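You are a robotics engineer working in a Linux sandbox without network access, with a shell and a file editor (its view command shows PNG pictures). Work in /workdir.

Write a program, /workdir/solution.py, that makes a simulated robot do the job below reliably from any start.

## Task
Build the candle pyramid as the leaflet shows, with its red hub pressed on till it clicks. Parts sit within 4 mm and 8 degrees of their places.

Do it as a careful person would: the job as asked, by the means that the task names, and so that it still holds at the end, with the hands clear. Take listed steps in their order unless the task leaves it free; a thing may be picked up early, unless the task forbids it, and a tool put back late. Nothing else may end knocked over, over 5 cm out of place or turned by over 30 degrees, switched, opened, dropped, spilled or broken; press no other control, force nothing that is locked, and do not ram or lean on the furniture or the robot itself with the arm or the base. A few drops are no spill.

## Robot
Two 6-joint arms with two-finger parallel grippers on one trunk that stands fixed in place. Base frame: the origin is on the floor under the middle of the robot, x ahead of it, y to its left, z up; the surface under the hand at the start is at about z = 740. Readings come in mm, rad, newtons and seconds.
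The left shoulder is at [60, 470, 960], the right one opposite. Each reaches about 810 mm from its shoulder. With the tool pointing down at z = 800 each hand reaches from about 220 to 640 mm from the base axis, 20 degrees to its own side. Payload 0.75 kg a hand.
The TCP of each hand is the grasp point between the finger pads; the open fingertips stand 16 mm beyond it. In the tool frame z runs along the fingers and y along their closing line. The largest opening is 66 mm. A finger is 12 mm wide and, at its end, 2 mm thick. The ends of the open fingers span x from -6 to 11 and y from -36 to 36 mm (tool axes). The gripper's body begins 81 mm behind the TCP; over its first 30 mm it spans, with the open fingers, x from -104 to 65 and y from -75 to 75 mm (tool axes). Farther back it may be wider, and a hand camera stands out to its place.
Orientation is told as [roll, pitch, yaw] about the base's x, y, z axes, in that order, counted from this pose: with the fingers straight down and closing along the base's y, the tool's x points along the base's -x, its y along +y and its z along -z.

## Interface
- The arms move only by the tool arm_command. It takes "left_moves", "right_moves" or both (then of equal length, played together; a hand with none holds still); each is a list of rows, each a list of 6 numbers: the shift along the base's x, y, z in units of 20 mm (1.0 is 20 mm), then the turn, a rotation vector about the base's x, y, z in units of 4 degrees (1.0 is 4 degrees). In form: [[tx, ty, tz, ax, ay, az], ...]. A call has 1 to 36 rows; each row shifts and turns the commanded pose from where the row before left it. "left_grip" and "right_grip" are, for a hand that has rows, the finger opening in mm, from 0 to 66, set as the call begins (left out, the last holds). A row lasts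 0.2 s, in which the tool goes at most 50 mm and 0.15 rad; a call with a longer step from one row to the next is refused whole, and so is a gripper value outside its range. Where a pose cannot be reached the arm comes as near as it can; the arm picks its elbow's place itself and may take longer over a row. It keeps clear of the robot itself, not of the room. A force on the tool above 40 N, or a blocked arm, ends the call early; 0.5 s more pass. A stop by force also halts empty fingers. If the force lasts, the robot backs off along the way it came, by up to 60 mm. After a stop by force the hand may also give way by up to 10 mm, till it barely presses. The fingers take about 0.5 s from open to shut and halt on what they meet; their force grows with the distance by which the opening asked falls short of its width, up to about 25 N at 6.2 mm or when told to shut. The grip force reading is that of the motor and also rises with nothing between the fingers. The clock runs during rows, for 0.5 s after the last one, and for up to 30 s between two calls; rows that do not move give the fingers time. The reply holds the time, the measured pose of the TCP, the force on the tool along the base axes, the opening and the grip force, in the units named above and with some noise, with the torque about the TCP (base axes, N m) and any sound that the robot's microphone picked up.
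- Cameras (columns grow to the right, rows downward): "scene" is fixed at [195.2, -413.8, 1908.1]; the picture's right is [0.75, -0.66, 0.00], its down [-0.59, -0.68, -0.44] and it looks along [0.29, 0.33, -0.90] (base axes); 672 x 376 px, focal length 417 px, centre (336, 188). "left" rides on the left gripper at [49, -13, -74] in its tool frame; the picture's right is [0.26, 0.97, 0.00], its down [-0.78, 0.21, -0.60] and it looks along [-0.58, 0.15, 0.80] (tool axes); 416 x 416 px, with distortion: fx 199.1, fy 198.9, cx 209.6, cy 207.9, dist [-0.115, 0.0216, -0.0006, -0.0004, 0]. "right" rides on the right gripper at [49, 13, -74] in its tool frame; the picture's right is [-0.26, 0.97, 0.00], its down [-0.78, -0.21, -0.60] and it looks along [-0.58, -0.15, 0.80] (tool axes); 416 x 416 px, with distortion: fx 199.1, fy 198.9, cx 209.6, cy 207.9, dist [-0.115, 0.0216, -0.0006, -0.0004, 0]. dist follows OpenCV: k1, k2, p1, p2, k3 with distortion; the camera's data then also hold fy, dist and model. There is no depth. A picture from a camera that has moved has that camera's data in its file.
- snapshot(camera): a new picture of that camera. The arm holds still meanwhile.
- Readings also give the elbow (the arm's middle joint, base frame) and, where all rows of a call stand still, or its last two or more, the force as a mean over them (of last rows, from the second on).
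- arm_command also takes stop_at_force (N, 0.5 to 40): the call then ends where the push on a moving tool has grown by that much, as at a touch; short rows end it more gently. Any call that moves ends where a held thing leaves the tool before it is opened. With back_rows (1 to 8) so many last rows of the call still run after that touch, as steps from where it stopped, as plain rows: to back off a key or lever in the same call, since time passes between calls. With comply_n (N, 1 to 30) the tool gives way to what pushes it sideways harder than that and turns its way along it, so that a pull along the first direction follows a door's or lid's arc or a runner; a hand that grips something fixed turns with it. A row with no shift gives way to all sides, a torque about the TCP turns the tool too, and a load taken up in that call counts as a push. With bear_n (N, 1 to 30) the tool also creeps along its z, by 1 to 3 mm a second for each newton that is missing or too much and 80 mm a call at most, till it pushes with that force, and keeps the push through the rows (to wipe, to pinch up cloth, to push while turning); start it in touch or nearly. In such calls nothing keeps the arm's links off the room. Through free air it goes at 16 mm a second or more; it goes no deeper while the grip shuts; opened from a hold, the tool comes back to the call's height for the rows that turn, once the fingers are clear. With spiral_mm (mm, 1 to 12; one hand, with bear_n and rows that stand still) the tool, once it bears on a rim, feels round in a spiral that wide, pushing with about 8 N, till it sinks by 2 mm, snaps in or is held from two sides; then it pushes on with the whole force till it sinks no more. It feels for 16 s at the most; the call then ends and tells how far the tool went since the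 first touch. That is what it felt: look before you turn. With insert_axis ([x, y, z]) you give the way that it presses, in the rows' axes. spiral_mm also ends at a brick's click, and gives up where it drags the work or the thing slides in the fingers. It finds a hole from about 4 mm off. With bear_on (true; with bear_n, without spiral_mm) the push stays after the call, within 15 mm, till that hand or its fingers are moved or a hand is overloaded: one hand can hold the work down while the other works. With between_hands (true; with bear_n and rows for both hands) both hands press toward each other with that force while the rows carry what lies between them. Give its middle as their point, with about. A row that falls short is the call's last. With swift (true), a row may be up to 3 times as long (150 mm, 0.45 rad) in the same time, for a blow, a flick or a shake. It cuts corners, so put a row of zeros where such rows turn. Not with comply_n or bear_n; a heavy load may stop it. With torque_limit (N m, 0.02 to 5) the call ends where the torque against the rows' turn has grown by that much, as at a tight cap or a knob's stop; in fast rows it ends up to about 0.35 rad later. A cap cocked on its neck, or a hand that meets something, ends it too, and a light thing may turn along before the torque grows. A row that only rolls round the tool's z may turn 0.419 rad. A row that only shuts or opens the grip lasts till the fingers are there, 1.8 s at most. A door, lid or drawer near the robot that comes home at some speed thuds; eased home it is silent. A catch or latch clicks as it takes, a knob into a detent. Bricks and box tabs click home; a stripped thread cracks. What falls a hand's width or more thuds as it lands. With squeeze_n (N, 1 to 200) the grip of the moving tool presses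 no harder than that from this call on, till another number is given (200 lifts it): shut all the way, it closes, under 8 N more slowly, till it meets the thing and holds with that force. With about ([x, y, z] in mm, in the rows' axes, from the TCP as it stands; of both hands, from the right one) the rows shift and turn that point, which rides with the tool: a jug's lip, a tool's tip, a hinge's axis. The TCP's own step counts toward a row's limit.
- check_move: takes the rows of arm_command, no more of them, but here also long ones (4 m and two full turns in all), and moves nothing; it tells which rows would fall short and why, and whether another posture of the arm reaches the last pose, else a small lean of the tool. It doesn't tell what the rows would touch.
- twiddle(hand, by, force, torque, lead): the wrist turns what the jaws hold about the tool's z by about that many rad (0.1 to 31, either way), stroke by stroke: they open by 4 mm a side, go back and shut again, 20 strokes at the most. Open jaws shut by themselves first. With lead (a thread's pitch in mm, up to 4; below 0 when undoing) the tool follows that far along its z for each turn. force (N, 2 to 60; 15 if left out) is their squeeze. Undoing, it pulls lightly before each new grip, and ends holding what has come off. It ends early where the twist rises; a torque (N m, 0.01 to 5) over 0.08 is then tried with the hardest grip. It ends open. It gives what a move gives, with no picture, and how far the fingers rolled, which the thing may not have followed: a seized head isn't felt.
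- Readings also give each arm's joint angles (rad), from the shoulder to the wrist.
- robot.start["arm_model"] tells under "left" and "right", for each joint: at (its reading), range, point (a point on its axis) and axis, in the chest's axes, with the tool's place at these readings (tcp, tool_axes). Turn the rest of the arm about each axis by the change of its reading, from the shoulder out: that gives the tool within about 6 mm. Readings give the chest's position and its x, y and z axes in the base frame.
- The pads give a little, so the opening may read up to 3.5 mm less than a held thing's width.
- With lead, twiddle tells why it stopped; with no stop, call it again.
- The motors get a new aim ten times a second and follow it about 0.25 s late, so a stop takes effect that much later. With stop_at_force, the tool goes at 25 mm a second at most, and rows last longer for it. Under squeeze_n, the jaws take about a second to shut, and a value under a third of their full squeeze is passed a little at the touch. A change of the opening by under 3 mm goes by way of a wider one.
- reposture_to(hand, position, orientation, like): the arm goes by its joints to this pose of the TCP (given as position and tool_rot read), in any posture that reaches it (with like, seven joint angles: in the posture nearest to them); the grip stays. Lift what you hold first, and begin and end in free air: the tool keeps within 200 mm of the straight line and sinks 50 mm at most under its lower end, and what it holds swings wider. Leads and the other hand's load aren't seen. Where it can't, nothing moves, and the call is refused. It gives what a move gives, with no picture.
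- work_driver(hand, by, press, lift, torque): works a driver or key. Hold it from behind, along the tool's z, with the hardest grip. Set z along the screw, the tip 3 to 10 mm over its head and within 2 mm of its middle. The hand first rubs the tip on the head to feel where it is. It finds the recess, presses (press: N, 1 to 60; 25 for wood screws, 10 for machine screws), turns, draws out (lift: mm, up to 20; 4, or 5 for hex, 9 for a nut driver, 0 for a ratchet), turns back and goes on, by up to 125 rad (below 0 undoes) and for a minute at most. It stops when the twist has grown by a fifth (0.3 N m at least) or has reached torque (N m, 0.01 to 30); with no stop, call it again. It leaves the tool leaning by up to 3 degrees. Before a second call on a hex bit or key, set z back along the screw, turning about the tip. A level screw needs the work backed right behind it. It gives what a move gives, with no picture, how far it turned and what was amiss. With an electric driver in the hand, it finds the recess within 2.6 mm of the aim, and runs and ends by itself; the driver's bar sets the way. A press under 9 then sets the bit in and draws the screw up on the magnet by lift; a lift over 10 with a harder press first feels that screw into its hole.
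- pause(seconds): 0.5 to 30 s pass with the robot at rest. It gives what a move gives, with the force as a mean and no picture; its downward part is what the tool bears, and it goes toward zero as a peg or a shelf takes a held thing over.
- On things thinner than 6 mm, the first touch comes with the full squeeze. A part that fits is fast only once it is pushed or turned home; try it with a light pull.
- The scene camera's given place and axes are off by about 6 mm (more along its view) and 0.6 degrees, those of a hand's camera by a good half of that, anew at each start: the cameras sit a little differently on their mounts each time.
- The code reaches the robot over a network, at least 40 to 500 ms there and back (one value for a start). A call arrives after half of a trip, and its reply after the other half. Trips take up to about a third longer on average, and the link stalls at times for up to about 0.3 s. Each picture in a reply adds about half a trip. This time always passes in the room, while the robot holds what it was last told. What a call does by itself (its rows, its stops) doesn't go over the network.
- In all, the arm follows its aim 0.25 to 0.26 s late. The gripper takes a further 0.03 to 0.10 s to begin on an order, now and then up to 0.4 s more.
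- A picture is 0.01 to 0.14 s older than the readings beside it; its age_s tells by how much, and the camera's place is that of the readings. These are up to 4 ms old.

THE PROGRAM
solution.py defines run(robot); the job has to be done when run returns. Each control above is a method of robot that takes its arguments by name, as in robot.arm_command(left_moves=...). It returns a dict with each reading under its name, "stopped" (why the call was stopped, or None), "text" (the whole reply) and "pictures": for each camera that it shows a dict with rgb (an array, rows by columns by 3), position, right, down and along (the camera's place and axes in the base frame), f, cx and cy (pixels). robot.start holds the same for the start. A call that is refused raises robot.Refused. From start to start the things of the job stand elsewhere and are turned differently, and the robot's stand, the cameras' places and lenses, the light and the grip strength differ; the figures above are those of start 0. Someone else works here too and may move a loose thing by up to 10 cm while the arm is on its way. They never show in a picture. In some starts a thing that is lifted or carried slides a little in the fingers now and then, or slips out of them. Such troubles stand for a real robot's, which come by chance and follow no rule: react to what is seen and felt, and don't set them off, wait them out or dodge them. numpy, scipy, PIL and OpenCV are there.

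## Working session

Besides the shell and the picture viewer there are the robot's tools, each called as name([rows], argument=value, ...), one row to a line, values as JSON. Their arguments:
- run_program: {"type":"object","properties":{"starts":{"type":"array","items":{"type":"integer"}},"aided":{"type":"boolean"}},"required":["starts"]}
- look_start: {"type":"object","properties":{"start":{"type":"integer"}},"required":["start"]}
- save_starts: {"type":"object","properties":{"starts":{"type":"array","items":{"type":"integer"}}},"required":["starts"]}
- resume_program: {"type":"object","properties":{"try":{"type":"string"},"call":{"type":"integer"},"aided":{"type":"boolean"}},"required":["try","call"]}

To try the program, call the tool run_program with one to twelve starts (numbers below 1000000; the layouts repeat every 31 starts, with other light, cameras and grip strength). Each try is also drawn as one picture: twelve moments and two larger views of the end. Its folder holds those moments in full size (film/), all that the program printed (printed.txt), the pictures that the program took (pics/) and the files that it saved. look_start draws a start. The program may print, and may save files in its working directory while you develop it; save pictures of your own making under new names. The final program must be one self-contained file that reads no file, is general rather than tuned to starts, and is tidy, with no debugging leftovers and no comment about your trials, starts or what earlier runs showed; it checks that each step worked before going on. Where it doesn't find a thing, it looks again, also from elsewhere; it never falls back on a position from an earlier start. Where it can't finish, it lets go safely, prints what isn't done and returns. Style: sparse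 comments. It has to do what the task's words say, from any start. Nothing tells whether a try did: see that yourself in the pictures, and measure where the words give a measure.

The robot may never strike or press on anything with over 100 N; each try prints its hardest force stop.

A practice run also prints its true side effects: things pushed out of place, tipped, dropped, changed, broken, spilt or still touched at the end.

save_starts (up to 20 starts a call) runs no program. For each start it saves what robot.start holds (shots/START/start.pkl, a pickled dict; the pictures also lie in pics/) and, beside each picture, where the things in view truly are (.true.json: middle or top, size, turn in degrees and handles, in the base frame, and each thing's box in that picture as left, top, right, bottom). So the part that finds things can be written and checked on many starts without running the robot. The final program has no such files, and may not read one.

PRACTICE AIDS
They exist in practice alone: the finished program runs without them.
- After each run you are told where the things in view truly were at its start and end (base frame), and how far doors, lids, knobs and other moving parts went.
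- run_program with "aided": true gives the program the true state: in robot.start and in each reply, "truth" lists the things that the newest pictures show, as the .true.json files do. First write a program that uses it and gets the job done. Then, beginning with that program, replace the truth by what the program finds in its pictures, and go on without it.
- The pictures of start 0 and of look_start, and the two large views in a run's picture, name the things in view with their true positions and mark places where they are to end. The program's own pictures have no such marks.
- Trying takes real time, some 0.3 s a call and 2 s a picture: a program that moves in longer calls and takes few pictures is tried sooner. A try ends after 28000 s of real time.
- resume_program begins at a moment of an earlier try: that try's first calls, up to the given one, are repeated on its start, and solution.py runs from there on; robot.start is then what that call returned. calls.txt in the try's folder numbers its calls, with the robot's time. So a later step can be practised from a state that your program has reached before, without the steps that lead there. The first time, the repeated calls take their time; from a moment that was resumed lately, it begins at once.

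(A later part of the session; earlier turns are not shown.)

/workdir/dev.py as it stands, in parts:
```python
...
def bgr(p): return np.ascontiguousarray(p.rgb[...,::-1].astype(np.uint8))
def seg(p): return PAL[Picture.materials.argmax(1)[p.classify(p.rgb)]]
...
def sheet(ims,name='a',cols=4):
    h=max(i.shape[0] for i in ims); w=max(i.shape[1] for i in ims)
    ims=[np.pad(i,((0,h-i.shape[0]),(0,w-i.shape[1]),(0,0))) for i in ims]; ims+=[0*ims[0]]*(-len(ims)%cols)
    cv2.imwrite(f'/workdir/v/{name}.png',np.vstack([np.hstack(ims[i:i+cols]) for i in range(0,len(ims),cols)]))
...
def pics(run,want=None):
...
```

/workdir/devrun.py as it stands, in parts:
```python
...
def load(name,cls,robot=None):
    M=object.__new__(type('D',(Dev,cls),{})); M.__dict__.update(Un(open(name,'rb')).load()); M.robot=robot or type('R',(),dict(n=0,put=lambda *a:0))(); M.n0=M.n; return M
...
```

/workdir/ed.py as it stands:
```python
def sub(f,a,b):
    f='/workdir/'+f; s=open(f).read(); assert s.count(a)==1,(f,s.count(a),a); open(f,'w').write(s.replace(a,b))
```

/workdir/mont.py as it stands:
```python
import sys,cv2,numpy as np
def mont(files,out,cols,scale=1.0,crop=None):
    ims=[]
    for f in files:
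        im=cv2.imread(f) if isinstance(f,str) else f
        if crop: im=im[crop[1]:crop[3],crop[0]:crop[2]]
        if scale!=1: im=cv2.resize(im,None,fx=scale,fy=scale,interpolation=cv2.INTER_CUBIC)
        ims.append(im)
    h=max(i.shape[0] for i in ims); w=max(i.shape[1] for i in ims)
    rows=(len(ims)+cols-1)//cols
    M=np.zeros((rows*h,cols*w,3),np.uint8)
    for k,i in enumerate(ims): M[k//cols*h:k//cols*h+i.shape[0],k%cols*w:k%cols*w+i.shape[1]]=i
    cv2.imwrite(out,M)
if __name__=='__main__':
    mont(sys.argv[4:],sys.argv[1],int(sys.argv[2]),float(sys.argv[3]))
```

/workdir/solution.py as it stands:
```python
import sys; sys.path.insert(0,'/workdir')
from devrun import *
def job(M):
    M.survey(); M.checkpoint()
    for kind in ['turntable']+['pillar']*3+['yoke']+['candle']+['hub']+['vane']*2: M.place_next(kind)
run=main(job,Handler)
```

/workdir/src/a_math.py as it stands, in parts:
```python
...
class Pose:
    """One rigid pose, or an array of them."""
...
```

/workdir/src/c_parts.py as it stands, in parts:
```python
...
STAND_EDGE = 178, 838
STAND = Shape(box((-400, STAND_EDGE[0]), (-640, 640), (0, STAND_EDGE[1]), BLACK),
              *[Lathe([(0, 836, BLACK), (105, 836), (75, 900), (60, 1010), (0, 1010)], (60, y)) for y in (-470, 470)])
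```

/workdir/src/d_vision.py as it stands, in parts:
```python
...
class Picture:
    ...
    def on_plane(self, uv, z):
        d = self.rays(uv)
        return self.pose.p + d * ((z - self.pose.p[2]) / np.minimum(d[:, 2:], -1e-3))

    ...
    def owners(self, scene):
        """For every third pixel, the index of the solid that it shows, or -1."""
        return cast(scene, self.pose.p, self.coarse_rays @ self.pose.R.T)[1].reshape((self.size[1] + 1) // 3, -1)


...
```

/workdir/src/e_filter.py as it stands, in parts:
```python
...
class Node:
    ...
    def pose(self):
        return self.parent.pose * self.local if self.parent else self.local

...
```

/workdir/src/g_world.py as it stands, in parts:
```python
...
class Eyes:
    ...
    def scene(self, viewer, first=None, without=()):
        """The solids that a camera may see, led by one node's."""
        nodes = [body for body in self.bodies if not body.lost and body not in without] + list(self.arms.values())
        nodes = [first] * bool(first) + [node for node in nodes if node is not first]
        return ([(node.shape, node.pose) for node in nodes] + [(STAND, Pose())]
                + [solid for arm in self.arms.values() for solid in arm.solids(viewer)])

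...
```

```bash
cd /workdir; cat src/h_motion.py src/i_plan.py
```

```text
# ---------------------------------------------------------------- moving

JOINT_COST = vec(450, 450, 350, 170, 200, 130)
OPEN = 66


class Trouble(Exception):
    """A step that did not work and has to be tried in another way."""


def within_limits(q):
    return ((q > JOINT_LOW) & (q < JOINT_HIGH)).all(-1)


def combinations(*values):
    return [a.ravel() for a in np.meshgrid(*values, indexing="ij")]


def joint_line(a, b, step):
    count = int(norm((b - a) * JOINT_COST) / step) + 1
    return a + (b - a) * np.arange(1, count + 1)[:, None] / count


class Mover(Eyes):
    def __init__(self, robot):
        super().__init__(robot)
        self.random = np.random.default_rng(0)
        self.last = robot.start
        self.floor = TABLE_Z

    def other(self, arm):
        return self.arms[OTHER[arm.name]]

    def call(self, control, **arguments):
        self.last = getattr(self.robot, control)(**arguments)
        for arm in self.arms.values():
            arm.read(self.last)
        return self.last

    def look(self, name, bodies=None):
        pic = self.develop(name, self.robot.snapshot(camera=name)["pictures"][name])
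        self.study(pic, bodies)
        return pic

    def clearance(self, arm, q, width=None, load=None, ignore=(), cap=40.0, partner=True, fine=False):
        """For each row of joint angles, the room between this arm and everything else, up to a cap.

        For fine work the fingertips' room counts several times, since their place is known best.
        """
        if load is None and arm.held:
            load = arm.held.shape, arm.held.local
        centres, radii = arm.balls(q, arm.width if width is None else width, load)
        points, radii = centres.reshape(-1, 3), np.tile(radii, len(q))
        far = np.minimum(points[:, 2] - self.floor, cap + radii)
        solids = [(body.shape, body.pose) for body in self.bodies
                  if body.shape and body not in ignore and body is not arm.held and (partner or body is not self.other(arm).held)]
        low, high = points.min(0) - 100, points.max(0) + 100
        for shape, pose in solids + [(STAND, Pose())]:
            centre = pose(shape.centre)
            if norm(centre - np.clip(centre, low, high)) < shape.radius:
                d = points - centre
                near = np.flatnonzero(np.einsum("ij,ij->i", d, d) < np.maximum(shape.radius + far, 0) ** 2)
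                far[near] = shape.distance(pose.local(points[near]), far[near])
        if partner:
            other = self.other(arm)
            theirs, sizes = other.balls(other.q[None], other.width)
            for centre, size in zip(theirs[0][sizes > 5], sizes[sizes > 5] + 20):
                if norm(centre - np.clip(centre, low, high)) < size:
                    d = points - centre
                    far = np.minimum(far, np.sqrt(np.einsum("ij,ij->i", d, d)) - size)
        return ((far - radii) * (np.maximum(7 / radii, 1) if fine else 1)).reshape(len(q), -1).min(1)

    def play(self, arm, path, free=True, settle=1, **options):
        """Runs one arm along a path of joint readings; tells whether it ran to the end."""
        start = arm.settled()
        rows = [row.tolist() for row in arm.rows(path)] + [[0] * 6] * settle
        for first in range(0, len(rows), 36):
            reply = self.call("arm_command", **{arm.name + "_moves": rows[first:first + 36]}, **options)
            if reply["stopped"] or "out of reach" in reply["text"]:
                arm.aim, arm.way = arm.q + arm.sag, np.zeros(6)
                arm.command = arm.read_pose(arm.aim)
                arm.lead_cov[:, 0, 0] += 0.01 ** 2
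                return False
        if free:
            arm.learn_lead(start)
        return True

    def grip(self, arm, width, **options):
        return self.call("arm_command", **{arm.name + "_moves": [[0] * 6], arm.name + "_grip": float(width)}, **options)

    def line(self, arm, goal, step):
        """Joint readings along the straight way to a pose."""
        start = arm.pose_at(arm.settled())
        twist = start.twist_to(goal)
        count = int(max(norm(twist[:3]), 250 * norm(twist[3:])) / step) + 1
        path = np.array([arm.solve(start.moved(twist * k / count)) for k in range(1, count + 1)])
        if (np.abs(np.diff([arm.q, *path], axis=0)) > 1).any() or (path[:, 2] < 0.3).any():
            raise Trouble("out of reach")
        return path

    def slide(self, arm, goal, step=20, **options):
        return self.play(arm, self.line(arm, goal, step), **options)

    def reach(self, arm, goal, tolerance=0.8, point=(0, 0, 0), step=15, weights=vec(1, 1, 1)):
        """Slides to a pose and corrects until a point of the tool is there."""
        for k in range(7):
            if norm((arm.pose(point) - goal(point)) * weights) < tolerance * (1 + 0.15 * k) and norm(rotvec(arm.pose.R @ goal.R.T)) < DEG:
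                break
            if not self.slide(arm, goal, step):
                raise Trouble("the arm was stopped")

    def lower(self, arm, goal, step, wobble=0.0):
        """Slides into contact; the wrist may circle meanwhile to work a peg into its hole."""
        path = self.line(arm, goal, step)
        phase = np.arange(len(path)) * 1.1
        size = wobble / HAND * np.minimum(np.arange(len(path))[::-1] / 3, 1)
        sideways = size * np.sin(phase) / np.sin(path[:, 4])
        path[:, 3:] += np.column_stack([sideways, size * np.cos(phase), -sideways * np.cos(path[:, 4])])
        return self.play(arm, path, free=False)

    def relax(self, arm):
        """Takes the strain out of an arm that presses on something."""
        arm.aim, arm.way = arm.q + arm.sag, np.zeros(6)
        self.play(arm, [arm.q], free=False, settle=0)

    def route(self, arm, goal, margin=25):
        """Corners of a free way through joint space: out of the clutter at both ends, and over it between them."""
        ends = np.array([arm.q, goal])
        room, tools = self.clearance(arm, ends), arm.pose_at(ends)

        def free(*corners):
            q = np.vstack([joint_line(a, b, 15) for a, b in zip(corners, corners[1:])])
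            steps = norm((q[:, None] - ends) * JOINT_COST, axis=2)
            need = np.minimum((np.minimum(room * 0.7, room) - 1 + 0.04 * steps).min(1), margin)
            floor = np.minimum((tools.p[:, 2] - 15 + 0.08 * steps).min(1), TABLE_Z + 170)
            return (arm.pose_at(q).p[:, 2] >= floor).all() and (self.clearance(arm, q, cap=margin + 1) >= need).all()

        if free(*ends):
            return [goal]
        exits = []
        for end, tool in zip(ends, tools):
            outs = [arm.solve(tool.shifted(vec(*-back * tool.R[:2, 2], up)))
                    for up, back in ((70, 0), (50, 60), (10, 70), (30, 0), (140, 0), (60, 140))]
            exits.append([out for out in outs if within_limits(out) and np.abs(out - end).max() < 1 and free(end, out)] + [end])
        for attempt in range(40):
            varied = attempt > 4
            outs = np.array([choices[self.random.integers(len(choices)) * varied] for choices in exits])
            lifts = vec(0, -0.18, 0, 0, 0, 0) * (attempt % 5) + varied * self.random.normal(0, 0.2, (2, 6))
            way = [ends[0], outs[0], *np.clip(outs + lifts, JOINT_LOW, JOINT_HIGH), outs[1], goal]
            if free(*way[1:-1]):
                for k in (3, 2, 2, 1):
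                    if k < len(way) - 1 and free(way[k - 1], way[k + 1]):
                        del way[k]
                return way[1:]
        return None

    def travel(self, arm, goal, **options):
        corners = self.route(arm, goal)
        if corners is None:
            raise Trouble("no free way")
        self.follow(arm, corners, **options)

    def follow(self, arm, corners, **options):
        path = [arm.q]
        for corner in corners:
            path += [*joint_line(path[-1], corner, 42), corner]
        if not self.play(arm, np.array(path[1:]), **options):
            raise Trouble("the arm was stopped")

    def park(self, arm, **options):
        spot = vec(330, -560 * arm.sign, 1080)
        self.travel(arm, arm.solve(Pose(spot, tool_axes(heading(spot - arm.shoulder), 0.2))), **options)

    def viewpoints(self, arm, target, distances, slopes, azimuths=np.arange(0, 360, 15) * DEG):
        """Joint angles at which the hand's camera faces a point, with the distance and direction of each view."""
        distance, slope, azimuth, roll = combinations(distances, slopes, azimuths, np.arange(-180, 180, 30) * DEG)
        sight = unit(vec(-0.22, 0, 1))
        R = tool_axes(azimuth, np.pi / 2 - slope, roll)
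        direction = R[..., 2]
        R = R @ turn_onto(sight, EZ)
        q = arm.solve(Pose(target - direction * distance[:, None] - R @ arm.camera.local.p, R))
        ok = within_limits(q)
        return q[ok], distance[ok], direction[ok]

    def travel_to_best(self, arm, q, cost, room=30):
        """Goes to the cheapest of these postures that is free and can be got to."""
        q = q[np.argsort(cost + norm((q - arm.q) * JOINT_COST, axis=1) / 1500)[:600]]
        for first in range(0, len(q), 50):
            batch = q[first:first + 50]
            for goal in batch[self.clearance(arm, batch, OPEN) > room][:2]:
                corners = self.route(arm, goal)
                if corners:
                    return self.follow(arm, corners, **{arm.name + "_grip": OPEN})
        raise Trouble("no place for the camera")

    def view(self, arm, target, distance, slope, azimuth=None):
        """Takes the hand's camera as near to the given view as it can get."""
        q, distances, directions = self.viewpoints(arm, target, distance * vec(1, 1.3, 1.7, 2.3), slope + vec(0, -15, 15, -30, 30) * DEG)
        cost = np.log(distances / distance) * 1.5 + np.abs(np.arcsin(-directions[:, 2]) - slope)
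        if azimuth is not None:
            cost += np.abs(wrap(np.arctan2(directions[:, 1], directions[:, 0]) - azimuth)) * np.cos(slope)
        self.travel_to_best(arm, q, cost)

    def in_sight(self, arm, q, points):
        """How well the hand's camera sees each point from each posture, from 0 to 1."""
        cameras = arm.pose_at(q) * arm.camera.local
        local = cameras.inv()(points)
        rays = points - cameras.p[:, None]
        x, y, z = np.moveaxis(arm.pose_at(q).inv()(points) - arm.camera.local.p, -1, 0)
        below_fingers = x > -0.5 * z
        over_stand = rays[..., 2] * (STAND_EDGE[0] - cameras.p[:, :1]) > rays[..., 0] * (STAND_EDGE[1] - cameras.p[:, 2:])
        framed = np.abs(local[..., :2]).max(-1) < local[..., 2]
        return (below_fingers & framed & (over_stand | (cameras.p[:, :1] > STAND_EDGE[0]))) * np.clip(2.6 - norm(rays, axis=2) / 220, 0, 1)

    def search(self, bodies, views):
        """Takes pictures from one place after another until these bodies are surely known; tells whether they are."""
        grid = np.column_stack(combinations(np.arange(200, 740, 40.0), np.arange(-700, 600, 40.0), [TABLE_Z + 20]))
        need = np.ones(len(grid))
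        kinds = [kind for kind in COUNTS if any(body.kind == kind for body in bodies)]
        for count in range(views):
            unsure = [body for body in bodies if not body.sure]
            if not unsure:
                break
            self.floor = max([TABLE_Z] + [rest.top for rest in RESTS for body in unsure if body.lost and rest.kind == body.kind != "leaflet"])
            weight = need * (0.02 + any(body.lost for body in unsure))
            for body in unsure:
                if body.shape:
                    spread = 100 if body.lost else 30
                    weight += need ** 0.3 * 3 * np.exp(-0.5 * (norm(grid - body.pose(body.shape.centre), axis=1) / spread) ** 2)
            options = []
            for arm in self.arms.values():
                if not arm.held:
                    targets = grid[self.random.choice(len(grid), 12, p=weight ** 2 / (weight ** 2).sum())]
                    q = np.vstack([self.viewpoints(arm, target, vec(300, 400), vec(50, 70) * DEG)[0] for target in targets])
                    q = self.random.permutation(q)[:500]
                    q = q[(arm.pose_at(q).p[:, 2] > self.floor + 50) & (arm.pose_at(q).p[:, 1] * arm.sign < 0)]
                    if len(q):
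                        options.append((arm, q, -2 * np.log(self.in_sight(arm, q, grid) @ weight + 1e-3)))
            try:
                arm, q, cost = min(options, key=lambda option: option[2].min())
                self.travel_to_best(arm, q, cost)
                need *= 1 - 0.75 * self.in_sight(arm, arm.q[None], grid)[0]
                self.discover(self.look(arm.name), kinds)
            except (Trouble, ValueError):
                self.floor = TABLE_Z
                for arm in self.arms.values():
                    self.park(arm)
        self.floor = TABLE_Z
        return all(body.sure for body in bodies)

    def survey(self):
        """Finds all things: the large ones from the scene camera, then the rest from the hands' cameras."""
        self.floor = max(rest.top for rest in RESTS if rest.kind != "leaflet")
        for name, arm in self.arms.items():
            self.study(self.develop(name, self.robot.start["pictures"][name]))
            self.play(arm, [arm.q - vec(0, 0.12, 0, 0, 0, 0)])
            self.park(arm)
        self.discover(self.look("scene"), LANDMARKS)
        base = self.bodies[0]
        for arm in self.arms.values():
            self.view(arm, vec(450, -50, TABLE_Z) if base.lost else base.pose.p, 350, 60 * DEG)
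            self.discover(self.look(arm.name))
            self.park(arm)
        self.search(self.bodies, 20)


# ---------------------------------------------------------------- grips and seats

BACK_OFF, HOVER = 45, 18


def backed(distance):
    return Pose((0, 0, -distance))


class Part:
    """How a kind of part is held and where it sits.  A hold is (point, finger depth beyond it, tilts, cost)."""

    def __init__(self, thickness, opening, turns, holds, host=None, seats=(), entry=0.0, azimuth=0):
        self.thickness, self.opening, self.host, self.entry = thickness, opening, host, entry
        self.seats = list(seats)
        self.period = 2 * np.pi / turns if turns < 24 else 0
        self.turns = Pose(R=rot_z(np.arange(turns) * 2 * np.pi / turns))
        rows = [(*point, depth, tilt, flip, cost + 0.3 * ((abs(tilt) - 40) / 30) ** 2 + 0.5 * ((tilt < 0) != flip))
                for point, depth, tilts, cost in holds for tilt in tilts for flip in (0, 1)]
        *point, depth, tilt, flip, self.costs = np.array(rows).T
        R = tool_axes(azimuth * DEG, tilt * DEG, flip * np.pi)
        self.grips = Pose(np.transpose(point) - R @ PAD + R[..., 2] * depth[:, None], R)


def upright(heights, depth, tilts):
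    return [((0, 0, height), depth, tilts, 0.15 * k) for k, height in enumerate(heights)]


PARTS = dict(
    base=Part(15, 40, 24, upright([32], 6, (15, 30, 45))),
    turntable=Part(13, 40, 24, upright([88, 70], 7, range(35, 81, 15)), "base", [Pose((0, 0, 20))], 20),
    tree=Part(27, 46, 24, upright([22], 5, range(15, 91, 15)), "turntable", [Pose((*xy, 29.7)) for xy in TREE_HOLES], 7.3),
    pillar=Part(13, 34, 24, upright([70, 105, 130], 7, range(30, 91, 15)), "base", [Pose((*xy, 8)) for xy in PILLAR_HOLES], 12),
    yoke=Part(12, 30, 3, [((0, r, 5.5), 0.5, range(20, 51, 10), 0) for r in (34, 44)], "base", [Pose((0, 0, 170))], 60, -90),
    candle=Part(12, 34, 24, upright([52], 7, range(15, 91, 15)), "base", [Pose((*xy, 23.8)) for xy in CUPS], 12.7),
    hub=Part(62.5, OPEN, 24, upright([16], 6, range(30, 76, 15)), "turntable", [Pose((0, 0, 195))], 13),
    vane=Part(8, 19, 1, [((x, 0, 5), 0, range(-60, 61, 15), x / 30) for x in (3, 14)], "hub", SLOTS, 16.4, 180))


def strain(q):
    """A cost for joints near their limits, infinite beyond them."""
    margin = np.minimum(q - JOINT_LOW, JOINT_HIGH - q)
    return np.where(within_limits(q), (np.maximum(1 - margin / vec(0.2, 0.2, 0.5, 0.4, 0.3, 0.4), 0) ** 2).sum(-1), np.inf)


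def joined(poses):
    return Pose(np.concatenate([pose.p.reshape(-1, 3) for pose in poses]), np.concatenate([pose.R.reshape(-1, 3, 3) for pose in poses]))


class Planner(Mover):
    def access(self, arm, body, poses, grips, rise, wanted=True):
        """Costs [pose, grip] of holding a body there, with room to leave upward with it and backward without it."""
        part = PARTS[body.kind]
        tools = poses[:, None] * grips
        stations = [tools * backed(BACK_OFF * s) for s in (0, 0.4, 1)] + [tools.shifted(EZ * rise * s) for s in (0.5, 1)]
        q = np.array([arm.solve(station) for station in stations])
        cost = np.where(wanted & (np.ptp(q, axis=0) < 0.9).all(-1), strain(q).max(0), np.inf)
        cost += norm((q[0] - arm.q) * JOINT_COST, axis=-1) / 1500
        room = np.full(cost.shape, 12.0)
        for k, station in enumerate(q):
            ok = np.isfinite(cost) & (room > 3)
            if ok.any():
                width = part.opening if k < 3 else part.thickness
                room[ok] = np.minimum(room[ok], self.clearance(arm, station[ok], width, False, [body], 12, False, True))
        return np.where(room > 3, cost + (1 - room / 12) ** 2, np.inf)

    def takings(self, arm, body, pose=None, wanted=True):
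        """For each grip, the cost of taking a body with it and the tool's pose on the body."""
        part = PARTS[body.kind]
        cost = self.access(arm, body, (pose or body.pose) * part.turns, part.grips, 40, wanted)
        return cost.min(0), part.turns[cost.argmin(0)] * part.grips

    def settings(self, arm, body, goal, grips, rise, wanted=True):
        """For each grip, the cost of setting a body at a goal and the turn that it then has."""
        turns = PARTS[body.kind].turns
        cost = self.access(arm, body, goal * turns, grips, rise, wanted)
        return cost.min(0), turns[cost.argmin(0)]

    def watch(self, arm, target, points, distance=150, across=None):
        """Brings a free hand's camera to where it sees most of these points, if need be across another line of sight."""
        q, distances, directions = self.viewpoints(arm, target, distance * vec(1, 1.3, 1.8, 2.4), vec(20, 35, 50) * DEG)
        cost = np.log(distances) + np.abs(directions[:, 2] + 0.5) + 0.5 * strain(q)
        if across is not None:
            cost += 1.5 * (directions @ unit(across * (1, 1, 0))) ** 2
        worker = self.other(arm)
        scene = [(worker.shape, worker.pose), *worker.solids(arm.name)]
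        scene += [(body.shape, body.pose) for body in self.bodies if not body.lost and body is not worker.held]
        cameras = arm.pose_at(q) * arm.camera.local
        for point in points:
            rays = cameras.p - point
            local = (cameras.inv() * Pose(point)).p
            hidden = np.abs(local[:, :2]).max(1) > 0.95 * local[:, 2]
            hidden |= cast(scene, point, rays / norm(rays, axis=1, keepdims=True))[0] < distances
            own = [(shape, arm.camera.local.inv()) for shape in (fingers(OPEN - 6), hand_body(OPEN))]
            hidden |= cast(own, np.zeros(3), local / norm(local, axis=1, keepdims=True))[1] >= 0
            cost += 4 / len(points) * hidden
        self.travel_to_best(arm, q, cost, 22)
```

```bash
cd /workdir; cat src/j_handle.py
```

```text
# ---------------------------------------------------------------- handling

class Handler(Planner):
    def confirm(self, arm, body):
        """Looks at a body and makes sure that it is still about where it was."""
        pic = self.look(arm.name, [body])
        fit = pic.fits.get(body)
        if fit and fit.count > 25 and fit.support < 0.4:
            body.trust = -0.1
            raise Trouble(f"the {body.kind} is not where it was")

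    def pick(self, arm, body, grip):
        part = PARTS[body.kind]
        self.tag = "pick " + body.kind  #DEV
        self.travel(arm, arm.solve(body.pose * grip * backed(BACK_OFF)), **{arm.name + "_grip": part.opening})
        body.loosen(variances((2, 2, 0.3), (0.3, 0.3, 2)))
        for distance in (14, 0):
            self.confirm(arm, body)
            self.reach(arm, body.pose * grip * backed(distance), 0.7 + distance / 10)
        self.confirm(arm, body)
        self.log("at grip", arm.pose.twist_to(body.pose * grip))  #DEV
        if norm(arm.pose.p - (body.pose * grip).p) > 1:
            self.reach(arm, body.pose * grip)
        self.grip(arm, 0, squeeze_n=6)
        self.grip(arm, 0, squeeze_n=200)
        self.log("closed", arm.width, arm.pose.twist_to(body.pose * grip))  #DEV
        if abs(arm.width - part.thickness) > 5:
            self.let_go(arm, part.opening)
            raise Trouble(f"the {body.kind} is not in the grip")
        local = arm.pose.inv() * body.pose
        centred = Pose(R=turn_onto(local.R @ grip.R[:, 1], EY) @ local.R)
        contact = grip(PAD)
        body.put(arm, centred.shifted(local(contact) * (1, 0, 1) - centred(contact)), variances(0, 0))
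        body.seat, arm.held = None, body
        self.unsettle(arm, 1.0, 2.0)
        self.slide(arm, arm.pose.shifted(EZ * 40), 5, free=False)
        before = body.local  #DEV
        self.look(arm.name, [body])
        self.log("lifted", arm.width, before.twist_to(body.local))  #DEV

    def unsettle(self, arm, mm, degrees):
        """Allows for the held part having slid or swung between the fingers."""
        to_origin = lever(arm.held.local.p - PAD + 5 * EZ)
        arm.held.loosen(to_origin @ variances(mm * vec(1, 0.3, 1), degrees * vec(0.6, 1, 0.6)) @ to_origin.T)

    def let_go(self, arm, opening):
        self.grip(arm, opening)
        self.slide(arm, arm.pose * backed(BACK_OFF), 8, free=False)

    def aim(self, arm, goal, height):
        """The tool's pose that holds its part this high over a goal."""
        part, body = PARTS[arm.held.kind], arm.held
        now = goal.inv() * body.pose
        turn = heading((turn_onto(now.R[:, 2], EZ) @ now.R)[:, 0])
        return goal * Pose((0, 0, height), rot_z(turn - wrap(turn, part.period) if part.period else turn)) * body.local.inv()

    def inspect(self, arm, host):
        bodies = [self.bodies[0], host, arm.held] + [body for body in self.bodies if body.seat and arm.held.kind in ("yoke", "hub", "vane") and body.kind in ("turntable", "pillar", "yoke")]
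        for name in (arm.name, OTHER[arm.name]):
            self.look(name, list(dict.fromkeys(bodies)))

    def push(self, arm, host, seat, height, wobble, stray=0):
        """Lowers the held part toward a height over its seat; gives the height that it is then seen at."""
        goal = self.aim(arm, host.pose * seat, height).shifted(stray)
        self.lower(arm, goal, max(0.5 if wobble else 1.5, norm(goal.p - arm.pose.p) / 30), wobble)
        self.report(arm, host, seat, "pushed")  #DEV
        self.unsettle(arm, 1.0, 1.5)
        host.loosen(variances(0.2, (0.2, 0.2, 0.2 if host.kind == "base" else 3)))
        self.inspect(arm, host)
        self.report(arm, host, seat, "seen")  #DEV
        return (host.pose * seat).local(arm.held.pose.p)[2]

    def insert(self, arm, seat):
        body = arm.held
        part = PARTS[body.kind]
        host = self.of_kind(part.host)[0]
        self.tag = "set " + body.kind  #DEV
        cost, turn = self.settings(arm, body, host.pose * seat, joined([body.local.inv()]), part.entry + HOVER)
        if not np.isfinite(cost[0]):
            raise Trouble("the seat is out of reach")
        self.travel(arm, arm.solve(host.pose * seat * Pose((0, 0, part.entry + HOVER)) * turn[0] * body.local.inv()))
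        self.unsettle(arm, 1.0, 1.5)
        target = (host.pose * seat)((0, 0, part.entry))
        skin = body.pose(body.shape.skin)
        near = np.exp(-norm(skin - target, axis=1) / (100 if body.kind == "yoke" else 30))
        points = [*self.random.choice(skin, 8, p=near / near.sum()), *target + 9 * level(np.arange(4) * np.pi / 2) + 3 * EZ]
        self.watch(self.other(arm), target, points, 220 if body.kind == "yoke" else 150, target - arm.camera.pose.p)
        self.inspect(arm, host)
        self.report(arm, host, seat, "far")  #DEV
        if body.kind == "yoke":
            shaft = self.of_kind("turntable")[0]
            for height in (215, 213, 196):
                self.log("shaft", [(b.kind, (host.pose.inv() * b.pose)((0, 0, 208 if b is shaft else 174)).round(1)) for b in self.of_kind("turntable", "pillar")])  #DEV
                goal = self.aim(arm, host.pose * seat, part.entry)
                self.reach(arm, goal.shifted(shaft.pose((0, 0, height)) - (goal * body.local).p), 1, body.local.p, 5, vec(1, 1, 0.3))
                self.inspect(arm, host)
                self.report(arm, host, seat, "thread")  #DEV
            part = __import__("copy").copy(part); part.entry = 12
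            self.reach(arm, self.aim(arm, host.pose * seat, part.entry + 9), 2, body.local.p, 3)
        self.reach(arm, self.aim(arm, host.pose * seat, part.entry + 6), 2, body.local.p, 5)
        for attempt in range(8):
            self.inspect(arm, host)
            self.report(arm, host, seat, "over")  #DEV
            stray = self.random.normal(0, 0.7 * (attempt > 2), 3) * (1, 1, 0)
            self.reach(arm, self.aim(arm, host.pose * seat, part.entry + 3).shifted(stray), 0.6, body.local.p, 5, vec(1, 1, 0.3))
            self.report(arm, host, seat, "moved")  #DEV
            if self.push(arm, host, seat, part.entry - 7, 1.5 * (attempt > 1), stray) < part.entry - 2.5:
                break
            self.slide(arm, arm.pose.shifted(EZ * 5), 5, free=False)
            self.unsettle(arm, 0.7, 1)
        else:
            raise Trouble("it does not go in")
        for beyond in (3, 8, 15):
            if self.push(arm, host, seat, -beyond, 1.0 * (beyond > 3)) < 1.5 and (body.kind != "hub" or beyond > 8):
                break
        self.relax(arm)
        body.put(host, host.pose.inv() * body.pose, variances(1.5, 2))
        body.seat, arm.held = seat, None
        self.let_go(arm, part.opening)
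        self.tag = "done " + body.kind  #DEV
        for name in HANDS:
            self.look(name)
        self.log("sits", seat.local(body.local.p), body.local.tilt() / DEG)  #DEV

    def place_next(self, kind):
        part = PARTS[kind]
        host = self.of_kind(part.host)[0]
        for arm in self.arms.values():
            self.park(arm)
        taken = [body.seat for body in self.of_kind(kind)]
        takings = {(arm, body): self.takings(arm, body) for arm in self.arms.values() for body in self.of_kind(kind) if not body.seat and not body.lost}
        plans = []
        for seat in part.seats:
            if seat not in taken:
                setting = {arm: self.settings(arm, self.of_kind(kind)[0], host.pose * seat, part.grips, part.entry + HOVER)[0] for arm in self.arms.values()}
                options = [(total.min(), arm, body, grips[total.argmin()], seat, total.argmin())
                           for (arm, body), (cost, grips) in takings.items() for total in [cost + setting[arm] + part.costs]]
                plans.append(min(options, key=lambda option: option[0]))
        self.log(kind, [(round(p[0], 2), p[1].name, p[5]) for p in plans])  #DEV
        if not any(np.isfinite(plan[0]) for plan in plans):  #DEV
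            return  #DEV
        cost, arm, body, grip, seat, _ = (min if kind == "vane" else max)((plan for plan in plans if np.isfinite(plan[0])), key=lambda plan: plan[0])
        self.pick(arm, body, grip)
        self.checkpoint()  #DEV
        self.insert(arm, seat)
        self.checkpoint()  #DEV
```

View /workdir/start0/pics/000_scene.png

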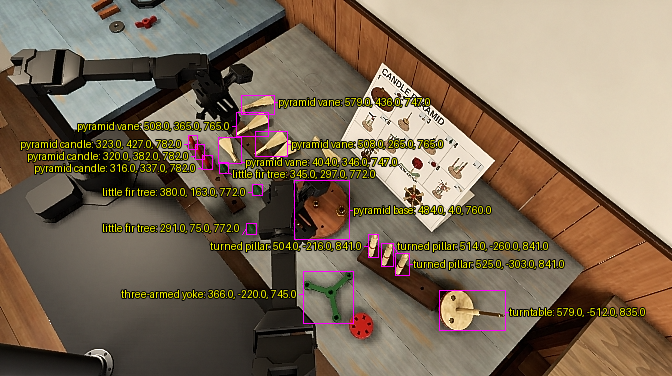

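```bash
cd /workdir; cat o.sh sh.py zz.py t34.py t33.py ed.py; head -c 3500 lay.txt; ls runs | tail -8; ls runs/024_start24 | head -30
```

```text
#!/bin/bash
# o.sh run [from-pattern]
sed -n "/${2:-^unsure}/,\$p" runs/$1/out.txt | grep -v '^  \|^Trace' | sed 's/np\.[a-z0-9]*//g' | cut -c1-${3:-200}
"sh.py run first last [scale cols dots]: overlay sheet of the pictures of these calls"
from dev import *
run=sys.argv[1]; a,b=int(sys.argv[2]),int(sys.argv[3]); s=float(sys.argv[4]) if len(sys.argv)>4 else 1
cols=int(sys.argv[5]) if len(sys.argv)>5 else 4; dots=len(sys.argv)<7 or sys.argv[6]=='1'
if os.path.exists('v/a.png'): os.remove('v/a.png')
sheet([overlay(p,s,dots=dots) for p in pics(run,lambda i,r:a<=i<=b)],cols=cols)
"zz.py scale half dots run:call:kind ...: crops round a body (held one preferred), with the recorded outlines"
from dev import *
s=float(sys.argv[1]); half=float(sys.argv[2]); dots=sys.argv[3]=='1'; ims=[]
if os.path.exists('v/a.png'): os.remove('v/a.png')
for a in sys.argv[4:]:
    run,call,kind=a.split(':'); p=pics(run,lambda i,r:i==int(call))[0]
    B=sorted([b for b in p.bodies if b[0]==kind],key=lambda b:(b[4] not in HANDS,b[4] is None))[0]
    u,v=p.project(B[2](np.array([0,0,0.]) if kind!='hub' else np.array([0,0,20.])))
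    ims.append(overlay(p,s,(u,v,half),dots))
sheet(ims,cols=int(1500//(2*half*s)))
from dev import *
kind=sys.argv[1]; n=int(sys.argv[2])
for a in sys.argv[3:]:
    run,i=a.split(':'); p=pics(run,lambda j,r:j==int(i))[0]; scene=p.solids+[(STAND,Pose())]
    F=Fit
    class Fit(F):
        def __init__(s,pic,sc,k,sp): F.__init__(s,pic,sc,k,sp); print('   fit',sc[k][1].p.round(),round(heading(sc[k][1].R[:,0])/DEG),'->',s.pose.p.round(),s.count,round(s.support,2))
    print(a,[ (f.pose.p.round(),round(f.score,2)) for f in detect(p,scene,p.owners(scene),[r for r in RESTS if r.kind==kind],n,variances(2,.4))]); Fit=F
from dev import *
if os.path.exists('v/a.png'): os.remove('v/a.png')
ims=[]
for a in sys.argv[1:]:
    run,i=a.split(':'); p=pics(run,lambda j,r:j==int(i))[0]; ims+=[cv2.rotate(x,cv2.ROTATE_180) for x in (bgr(p),seg(p))]; print(p.white)
sheet(ims,cols=4)
def sub(f,a,b):
    f='/workdir/'+f; s=open(f).read(); assert s.count(a)==1,(f,s.count(a),a); open(f,'w').write(s.replace(a,b))
--- 0 cam [ 195. -414. 1908.] f 417.4 L [394.1, 265.3, 1005.1] R [343.2, -76.7, 972.4] sh [60.0, 470.0, 0.0] [0.0, -0.0, 960.2]
   tree (380,163,772 y-178 t0) (345,297,772 y-118 t0) (291,75,772 y111 t0)
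   base (484,4,760 y-85 t0)
   candle (323,427,782 y-94 t0) (320,382,782 y-94 t0) (316,337,782 y-94 t0)
   vane (579,436,747 y-12 t36) (508,365,765 y0 t2) (404,346,747 y79 t36) (508,265,765 y0 t2)
   yoke (366,-220,745 y-88 t0)
   pillar (504,-216,841 y-76 t0) (514,-260,841 y-76 t0) (525,-303,841 y-76 t0)
   turntable (579,-512,835 y41 t25)
--- 1 cam [ 263. -247. 1968.] f 475.5 L [314.2, 163.4, 1084.1] R [332.6, -117.6, 1037.5] sh [60.0, 470.0, 0.0] [-0.0, -0.1, 959.9]
   tree (426,103,772 y-95 t0) (465,467,772 y-122 t0) (669,97,772 y8 t0)
   base (501,-103,760 y-88 t0)
   candle (345,272,782 y-87 t0) (348,227,782 y-87 t0) (350,182,782 y-87 t0)
   vane (423,370,747 y-106 t36) (654,314,747 y46 t36) (558,215,765 y0 t2) (558,165,765 y0 t2)
   yoke (396,-342,745 y-96 t0)
   pillar (614,-334,841 y-108 t0) (601,-377,841 y-108 t0) (587,-420,841 y-108 t0)
   turntable (526,-612,835 y169 t25)
--- 2 cam [ 159.  -99. 1982.] f 355.9 L [356.5, 218.4, 1023.8] R [323.0, -142.5, 1041.3] sh [60.0, 470.0, 0.0] [-0.1, 0.2, 960.0]
   tree (332,262,772 y38 t0) (240,22,772 y70 t0) (238,432,772 y-64 t0)
   base (409,-51,760 y177 t0)
   candle (239,307,782 y-85 t0) (244,262,782 y-85 t0) (248,217,782 y-85 t0)
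   vane (523,428,747 y93 t36) (346,437,747 y94 t36) (483,259,765 y-3 t2) (481,209,765 y-3 t2)
   yoke (335,-269,745 y-175 t0)
   pillar (488,-278,841 y-88 t0) (489,-323,841 y-88 t0) (490,-368,841 y-88 t0)
   turntable (607,-449,835 y32 t25)
--- 3 cam [-138.  517. 1663.] f 406.2 L [433.7, 374.9, 1023.7] R [283.3, -55.9, 1036.5] sh [60.0, 470.0, 0.0] [-0.0, -0.1, 960.0]
   tree (238,12,751 y-83 t103) (562,247,772 y144 t0) (243,493,751 y132 t103)
   base (403,3,760 y97 t0)
   candle (197,360,782 y-90 t0) (197,315,782 y-90 t0) (197,270,782 y-90 t0)
   vane (409,424,765 y0 t2) (420,534,747 y-165 t36) (409,324,765 y0 t2) (275,252,747 y-85 t36)
   yoke (276,-264,745 y-78 t0)
   pillar (434,-175,841 y-91 t0) (433,-220,841 y-91 t0) (432,-265,841 y-91 t0)
   turntable (544,-250,844 y-53 t0)
--- 4 cam [ 122. -430. 1883.] f 409.6 L [352.4, 13.9, 970.7] R [409.6, -343.0, 1045.0] sh [60.0, 470.0, 0.0] [0.2, -0.0, 959.9]
   tree (310,286,772 y73 t0) (278,-268,772 y-30 t0) (400,-53,772 y25 t0)
   base (468,-200,760 y-90 t0)
   candle (299,132,782 y-95 t0) (295,87,782 y-95 t0) (291,42,782 y-95 t0)
   vane (411,320,747 y21 t36) (686,187,747 y59 t36) (600,83,747 y-5 t36) (385,66,747 y61 t36)
   yoke (376,-446,745 y119 t0)
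   pillar (546,-362,841 y-85 t0) (550,-407,841 y-85 t0) (553,-452,841 y-85 t0)
   turntable (485,-661,844 y-109 t0)
--- 5 cam [ 154. -400. 1864.] f 362.4 L [265.6, 116.4, 1086.4] R [260.7, -126.6, 1076.9] sh [60.0, 470.0, 0.0] [-0.1, 0.1, 959.8]
   tree (245,-181,772 y-114 t0) (449,360,772 y12 t0) (582,190,772 y129 t0)
   base (409,-133,760 y-88 t0)
   candle (235,262,782 y-92 t0) (233,217,782 y-92 t0) (232,172,782 y-92 t0)
   vane (531,349,747 y-80 t36) (330,250,747 y83 t36) (458,165,765 y0 t2) (535,82,747 y-17 t36)
   yoke (306,-353,745 y53 t0)
   pillar (488,-340,841 y-90 t0) (488,-385,841 y-90 t0) (488,-430,841 y-90 t0)
   turntable (702,-449,844 y121 t0)
--- 6 cam [ 134. -180. 1803.] f 358.8 L [390.2, 305.9, 1053.2] R [348.3, -43.5, 971.2] sh [60.0, 470.0, 0.0] [-0.0, -0.1, 960.0]
   tree (236,119,772 y65 t0) (342,379,772 y-160 t0) (553,335,772 y147 t0)021_start0
022_start0
023_start0
023_start1
023_start5
024_start0
024_start2
024_start24
calls.txt
ck_105.pkl
ck_128.pkl
ck_154.pkl
ck_176.pkl
ck_201.pkl
ck_232.pkl
ck_255.pkl
ck_271.pkl
ck_305.pkl
ck_322.pkl
ck_379.pkl
ck_403.pkl
ck_433.pkl
ck_445.pkl
ck_483.pkl
ck_502.pkl
ck_54.pkl
ck_561.pkl
ck_78.pkl
film
film.png
log.pks
out.txt
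pics
printed.txt
solution.py
```

```bash
cd /workdir; cat > t35.py <<'E'
from dev import *
run,i=sys.argv[1].split(':'); kind=sys.argv[2]
p=pics(run,lambda j,r:j==int(i))[0]; scene=p.solids+[(STAND,Pose())]
print(p.name,p.pose.p,p.pose.R[:,2]); ow=p.owners(scene)
print([(b[0],b[2].p.round()) for b in p.bodies if b[0]==kind and not b[3]])
im=(np.array([(0,0,0)]+[tuple(np.random.default_rng(k).integers(60,255,3)) for k in range(len(scene))],np.uint8))[ow+1]
im=cv2.resize(im,(416,416),interpolation=cv2.INTER_NEAREST)
sheet([cv2.rotate(x,cv2.ROTATE_180) for x in (bgr(p),seg(p),im)],cols=3)
E
python t35.py 024_start24:47 vane; head -50 runs/024_start24/out.txt | cut -c1-250; grep -A8 -- '--- 24 ' lay.txt
```

```text
left [323.3   18.34 985.98] [ 0.28 -0.16 -0.95]
[('vane', array([487., 222., 757.])), ('vane', array([448., 513., 756.])), ('vane', array([365., 380., 765.])), ('vane', array([366., 330., 765.]))]
5 scene discover 4.4s [('base', 0, 429, 1, 0.96), ('leaflet', 1, 628, 23, 1.0), ('yoke', 2, 275, -272, 1.0), ('hub', 3, 482, -491, 1.0), ('turntable', 4, 254, -426, 0.89), ('rack', 7, 212, 245, 1.0), ('rack', 8, 383, 297, 0.95)] unsure ba0.3 le0.4 yo
7 left discover 1.6s [('rack', 6, 508, -302, 0.96), ('pillar', 9, 487, -205, 0.65), ('tree', 10, 597, 282, 1.0), ('candle', 12, 208, 328, 1.0), ('candle', 12, 208, 283, 0.92), ('vane', 13, 488, 219, 0.93)] unsure yo0.4 hu0.4 tu0.3 ra0.4 ra0.3 pi0.0 p
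10 right discover 1.0s [('pillar', 9, 498, -290, 0.96), ('pillar', 9, 489, -245, 0.95)] unsure hu0.4 tu0.3 ra0.4 pi0.0 pi0.3 pi0.3 tr0.2 tr tr ca0.0 ca0.0 ca va va va va va
13 left discover 1.6s [('vane', 13, 446, 509, 0.69)] unsure hu0.4 tu0.3 ra0.4 pi0.0 pi0.3 pi0.3 tr tr ca0.0 ca0.0 ca va0.1 va va va va
15 right discover 1.1s [] unsure ra0.4 tr tr ca0.0 ca0.0 ca va0.1 va va va va
17 left discover 0.5s [('vane', 14, 363, 377, 0.85)] unsure ra0.4 tr tr ca0.0 ca0.0 ca va0.4 va0.2 va va va
19 right discover 0.6s [] unsure ra0.4 tr tr ca0.0 ca0.0 ca va0.4 va0.2 va va va
21 right discover 1.4s [] unsure ra0.4 tr tr ca0.0 ca0.0 ca va0.4 va0.2 va va va
23 left discover 1.0s [('tree', 10, 308, 369, 1.0), ('candle', 12, 218, 389, 1.0)] unsure ra0.4 tr0.2 tr ca0.1 ca0.1 ca0.1 va0.3 va0.3 va va va
25 left discover 1.2s [('vane', 13, 357, 382, 0.79), ('vane', 14, 365, 332, 0.83)] unsure ra0.4 tr0.2 tr ca0.2 ca0.1 ca0.2 va0.1 va0.2 va va
27 left discover 1.4s [('vane', 13, 360, 333, 0.72)] unsure ra0.4 tr ca0.3 ca0.2 ca0.2 va0.2 va0.1 va va
29 right discover 1.7s [] unsure ra0.4 tr ca0.3 ca0.2 ca0.2 va0.2 va0.1 va va
31 right discover 0.5s [] unsure ra0.4 tr ca0.3 ca0.2 ca0.2 va0.2 va0.1 va va
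33 right discover 1.2s [] unsure ra0.4 tr ca0.3 ca0.2 ca0.2 va0.2 va0.1 va va
35 left discover 0.4s [] unsure ra0.4 tr ca0.3 ca0.2 ca0.2 va0.2 va0.1 va va
37 left discover 0.3s [] unsure ra0.4 tr ca0.3 ca0.2 ca0.2 va0.2 va0.1 va va
39 right discover 1.9s [] unsure ra0.4 tr ca0.3 ca0.2 ca0.2 va0.2 va0.1 va va
42 left discover 1.3s [('vane', 14, 365, 379, 0.92), ('vane', 14, 365, 328, 0.95)] unsure ra0.4 tr ca0.3 ca0.2 ca0.2 va0.3 va0.3 va va
44 left discover 0.6s [] unsure ra0.4 tr ca0.3 ca0.2 ca0.2 va va
47 left discover 0.7s [] unsure ra0.4 tr ca0.3 ca0.2 ca0.2 va va
49 right discover 1.1s [] unsure ra0.4 tr ca0.3 ca0.2 ca0.2 va va
51 left discover 1.4s [] unsure ra0.4 tr ca0.3 ca0.2 ca0.2 va va
54 right discover 2.2s [] unsure ra0.4 tr ca0.3 ca0.2 ca0.2 va va
== checkpoint 54 t=168 cpu 42
56 turntable [(np.float64(0.87), 'right', np.int64(0))]
74 at grip [-0.03 -0.1   0.17  0.15 -0.79 -1.83]
76 closed 12.7 [-1.03 -0.2   0.17  0.21 -0.43 -1.82]
78 lifted 12.7 [ 0.93 -0.27 -0.4   1.08  0.09  1.34]
== checkpoint 78 t=211 cpu 43
82 far [13.1 -6.7 17.5] tilt [-2.6 -0.6] sig 0.3 Fz 1.7 >0.2 R:tu217/80 R:tu213/81 R:tu349/88,ba90/85 L:tu303/88,ba310/81 
91 over [-0.1  0.  23.7] tilt [-0.3 -0.3] sig 0.3 Fz -4.9 .2>7.4>2.9>3.7>6.5>9.1>2.6 R:tu349/86,ba52/82 L:tu260/94,ba374/78 
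91 moved [-0.1  0.  23.7] tilt [-0.3 -0.3] sig 0.3 Fz -4.9  e 
92 pushed [-0.3 -0.4 15.1] tilt [-0.1 -0.2] sig 0.5 Fz 1.9  
94 seen [-0.5 -0.6 14.9] tilt [-0.1 -0. ] sig 0.3 Fz 1.9  R:tu349/86,ba74/79 L:tu278/92,ba324/81 
95 pushed [-1.5 -2.2  1.2] tilt [0.5 0.2] sig 0.5 Fz 3.5  
97 seen [0.5 0.4 1.8] tilt [-1.1 -1.2] sig 0.3 Fz 3.5  R:tu351/89,ba120/75 L:tu310/89,ba240/77 
98 pushed [-3.8 -3.2 -0.8] tilt [0.5 0.3] sig 0.5 Fz 5.4  
100 seen [ 0.2  0.8 -0.7] tilt [-1.9 -2.3] sig 0.3 Fz 5.4  R:tu355/88,ba126/79 L:tu328/88,ba234/78 
105 sits [ 0.46  0.51 -0.97] 2.55
== checkpoint 105 t=253 cpu 47
107 pillar [(np.float64(0.87), 'right', np.int64(0)), (np.float64(2.24), 'right', np.int64(26)), (np.float64(0.9), 'right', np.int64(0))]
124 at grip [-0.21  0.17  0.08  0.52  0.17 -0.84]
126 closed 14.2 [ 0.82  1.08  0.07  0.62  0.35 -0.74]
128 lifted 14.2 [-0.43 -0.86  0.58  0.07 -0.42 -0.35]
== checkpoint 128 t=294 cpu 51
133 far [ 8.2 -5.1 22.7] tilt [-1.5  0. ] sig 0.4 Fz 2.4 >0.5 R:pi191/61 R:pi145/61 R:pi170/57,ba15/53 L:pi50/82,ba145/73 
138 over [ 0.3 -1.2 18.3] tilt [-0.4  0.3] sig 0.6 Fz -2.4  e5.5>4.4>0.8 R:pi170/60,ba15/40 L:pi46/73,ba147/78 
143 moved [ 0.7 -0.4 14.7] tilt [-0.1  0.2] sig 0.8 Fz -4.6  e3.5>4.3>3.7>2.6>0.9 
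144 pushed [0.6 0.3 4.6] tilt [-0.3  0.4] sig 0.8 Fz 3.3  
146 seen [ 0.6 -0.2  3.7] tilt [-0.4  0.6] sig 0.4 Fz 3.3  R:pi170/60,ba27/55 L:pi60/81,ba134/77 
--- 24 cam [  75.  143. 1926.] f 465.2 L [342.9, 340.6, 1022.5] R [286.0, -32.5, 1038.6] sh [60.0, 470.0, 0.0] [-0.1, -0.0, 960.0]
   tree (598,283,772 y76 t0) (311,369,772 y-58 t0) (275,147,772 y-133 t0)
   base (423,8,760 y91 t0)
   candle (208,380,782 y-90 t0) (208,335,782 y-90 t0) (209,290,782 y-90 t0)
   vane (498,525,747 y16 t36) (419,381,765 y0 t2) (419,331,765 y0 t2) (290,244,747 y-109 t36)
   yoke (260,-247,745 y20 t0)
   pillar (481,-200,841 y-79 t0) (490,-244,841 y-79 t0) (498,-288,841 y-79 t0)
   turntable (243,-417,844 y12 t0)
--- 25 cam [  74. -135. 1954.] f 463.7 L [280.2, 70.9, 1050.2] R [355.8, -219.4, 1051.5] sh [60.0, 470.0, 0.0] [-0.1, -0.1, 960.1]
```

View /workdir/v/a.png

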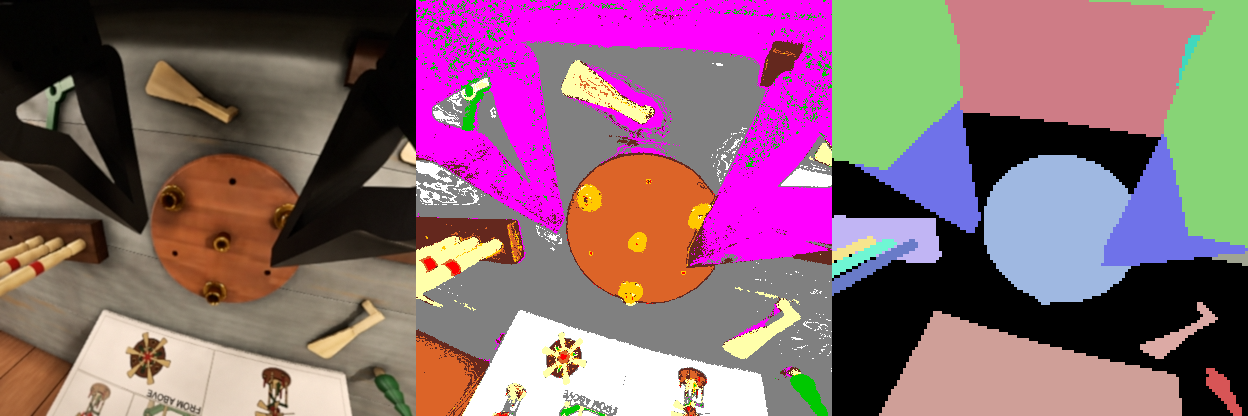

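```bash
cd /workdir; cat >> t35.py <<'E'
for k in np.unique(ow): print(k,(ow==k).sum(),SHAPES.index(scene[k][0]) if scene[k][0] in SHAPES else None,scene[k][1].p.round())
for uv in [(208,415-40),(208,415-115),(190,415-90)]: print(uv,p.on_plane([uv],740).round())
E
python t35.py 024_start24:47 vane; python -c "
import json
for n in (24,):
  for t in json.load(open(f'shots/{n}/pics/000_scene.true.json'))if True else 0: print(t)
" | cut -c1-200 | head -30
```

```text
left [323.3   18.34 985.98] [ 0.28 -0.16 -0.95]
[('vane', array([487., 222., 757.])), ('vane', array([448., 513., 756.])), ('vane', array([365., 380., 765.])), ('vane', array([366., 330., 765.]))]
-1 5719 None [0. 0. 0.]
0 1862 0 [422.   7. 739.]
1 2241 1 [620.  28. 744.]
5 36 10 [207. 254. 740.]
6 32 11 [378. 306. 739.]
7 363 9 [ 502. -299.  739.]
8 129 5 [ 482. -200.  754.]
9 52 5 [ 499. -289.  754.]
10 86 5 [ 491. -245.  754.]
11 85 6 [598. 284. 739.]
16 128 8 [487. 222. 757.]
20 1584 None [352.   5. 903.]
21 3913 None [352.   5. 903.]
24 3091 None [0. 0. 0.]
(208, 375) [[198. -51. 740.]]
(208, 300) [[282. -38. 740.]]
(190, 325) [[252. -22. 740.]]
time_s
things
```

```bash
cd /workdir; python - <<'E'
from ed import sub
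sub('src/c_parts.py','(-640, 640), (0, STAND_EDGE[1]), BLACK)','(-640, 640), (TABLE_Z, STAND_EDGE[1]), BLACK)')
E
python t34.py vane 2 024_start24:47
for d in runs/013_* runs/023_* runs/024_*; do echo $d $(stat -c %y $d/solution.py | cut -c12-19) birth $(stat -c %w $d/log.pk* | cut -c12-19) end $(stat -c %y $d/log.pk* | cut -c12-19) pics $(ls $d/pics/*.png | wc -l) $(tail -1 $d/out.txt 2>/dev/null| cut -c1-60); done; nproc; free -g | head -2; df -h /workdir | tail -1
```

```text
024_start24:47 [(array([281., -13., 755.]), np.float64(0.7))]
runs/013_start109 19:35:43 birth 19:35:47 end 19:39:03 pics 26 cpu 31.979203378999998 calls 51
runs/013_start110 19:35:05 birth 19:35:08 end 19:38:27 pics 26 cpu 32.166373748999995 calls 51
runs/013_start113 19:35:02 birth 19:35:05 end 19:37:59 pics 22 cpu 26.453215948 calls 43
runs/013_start116 19:35:04 birth 19:35:07 end 19:38:44 pics 26 cpu 29.758779517 calls 53
runs/013_start118 19:35:04 birth 19:35:07 end 19:39:12 pics 26 cpu 55.298718801 calls 52
runs/013_start120 19:35:39 birth 19:35:41 end 19:39:00 pics 26 cpu 35.434514003000004 calls 52
runs/013_start96 19:35:38 birth 19:35:40 end 19:39:05 pics 26 cpu 37.44149682 calls 51
runs/013_start97 19:35:42 birth 19:35:46 end 19:38:59 pics 26 cpu 25.099895973 calls 52
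runs/023_start0 21:37:20 birth 21:37:23 end 21:42:57 pics 44 cpu 46.387554086 calls 110
runs/023_start1 21:37:22 birth 21:37:25 end 21:45:09 pics 50 cpu 52.127811832 calls 147
runs/023_start5 21:37:23 birth 21:37:25 end 21:46:36 pics 70 cpu 60.850918779 calls 189
runs/024_start0 22:01:44 birth 22:01:46 end 22:26:56 pics 188 cpu 155.99976227 calls 494
runs/024_start2 22:01:46 birth 22:01:48 end 22:28:50 pics 184 cpu 147.771950859 calls 479
runs/024_start24 22:01:46 birth 22:01:48 end 22:28:51 pics 202 cpu 160.975526968 calls 561
2
               total        used        free      shared  buff/cache   available
Mem:               3           0           3           0           0           3
/dev/vda        252G  3.3G   78G   4% /
```

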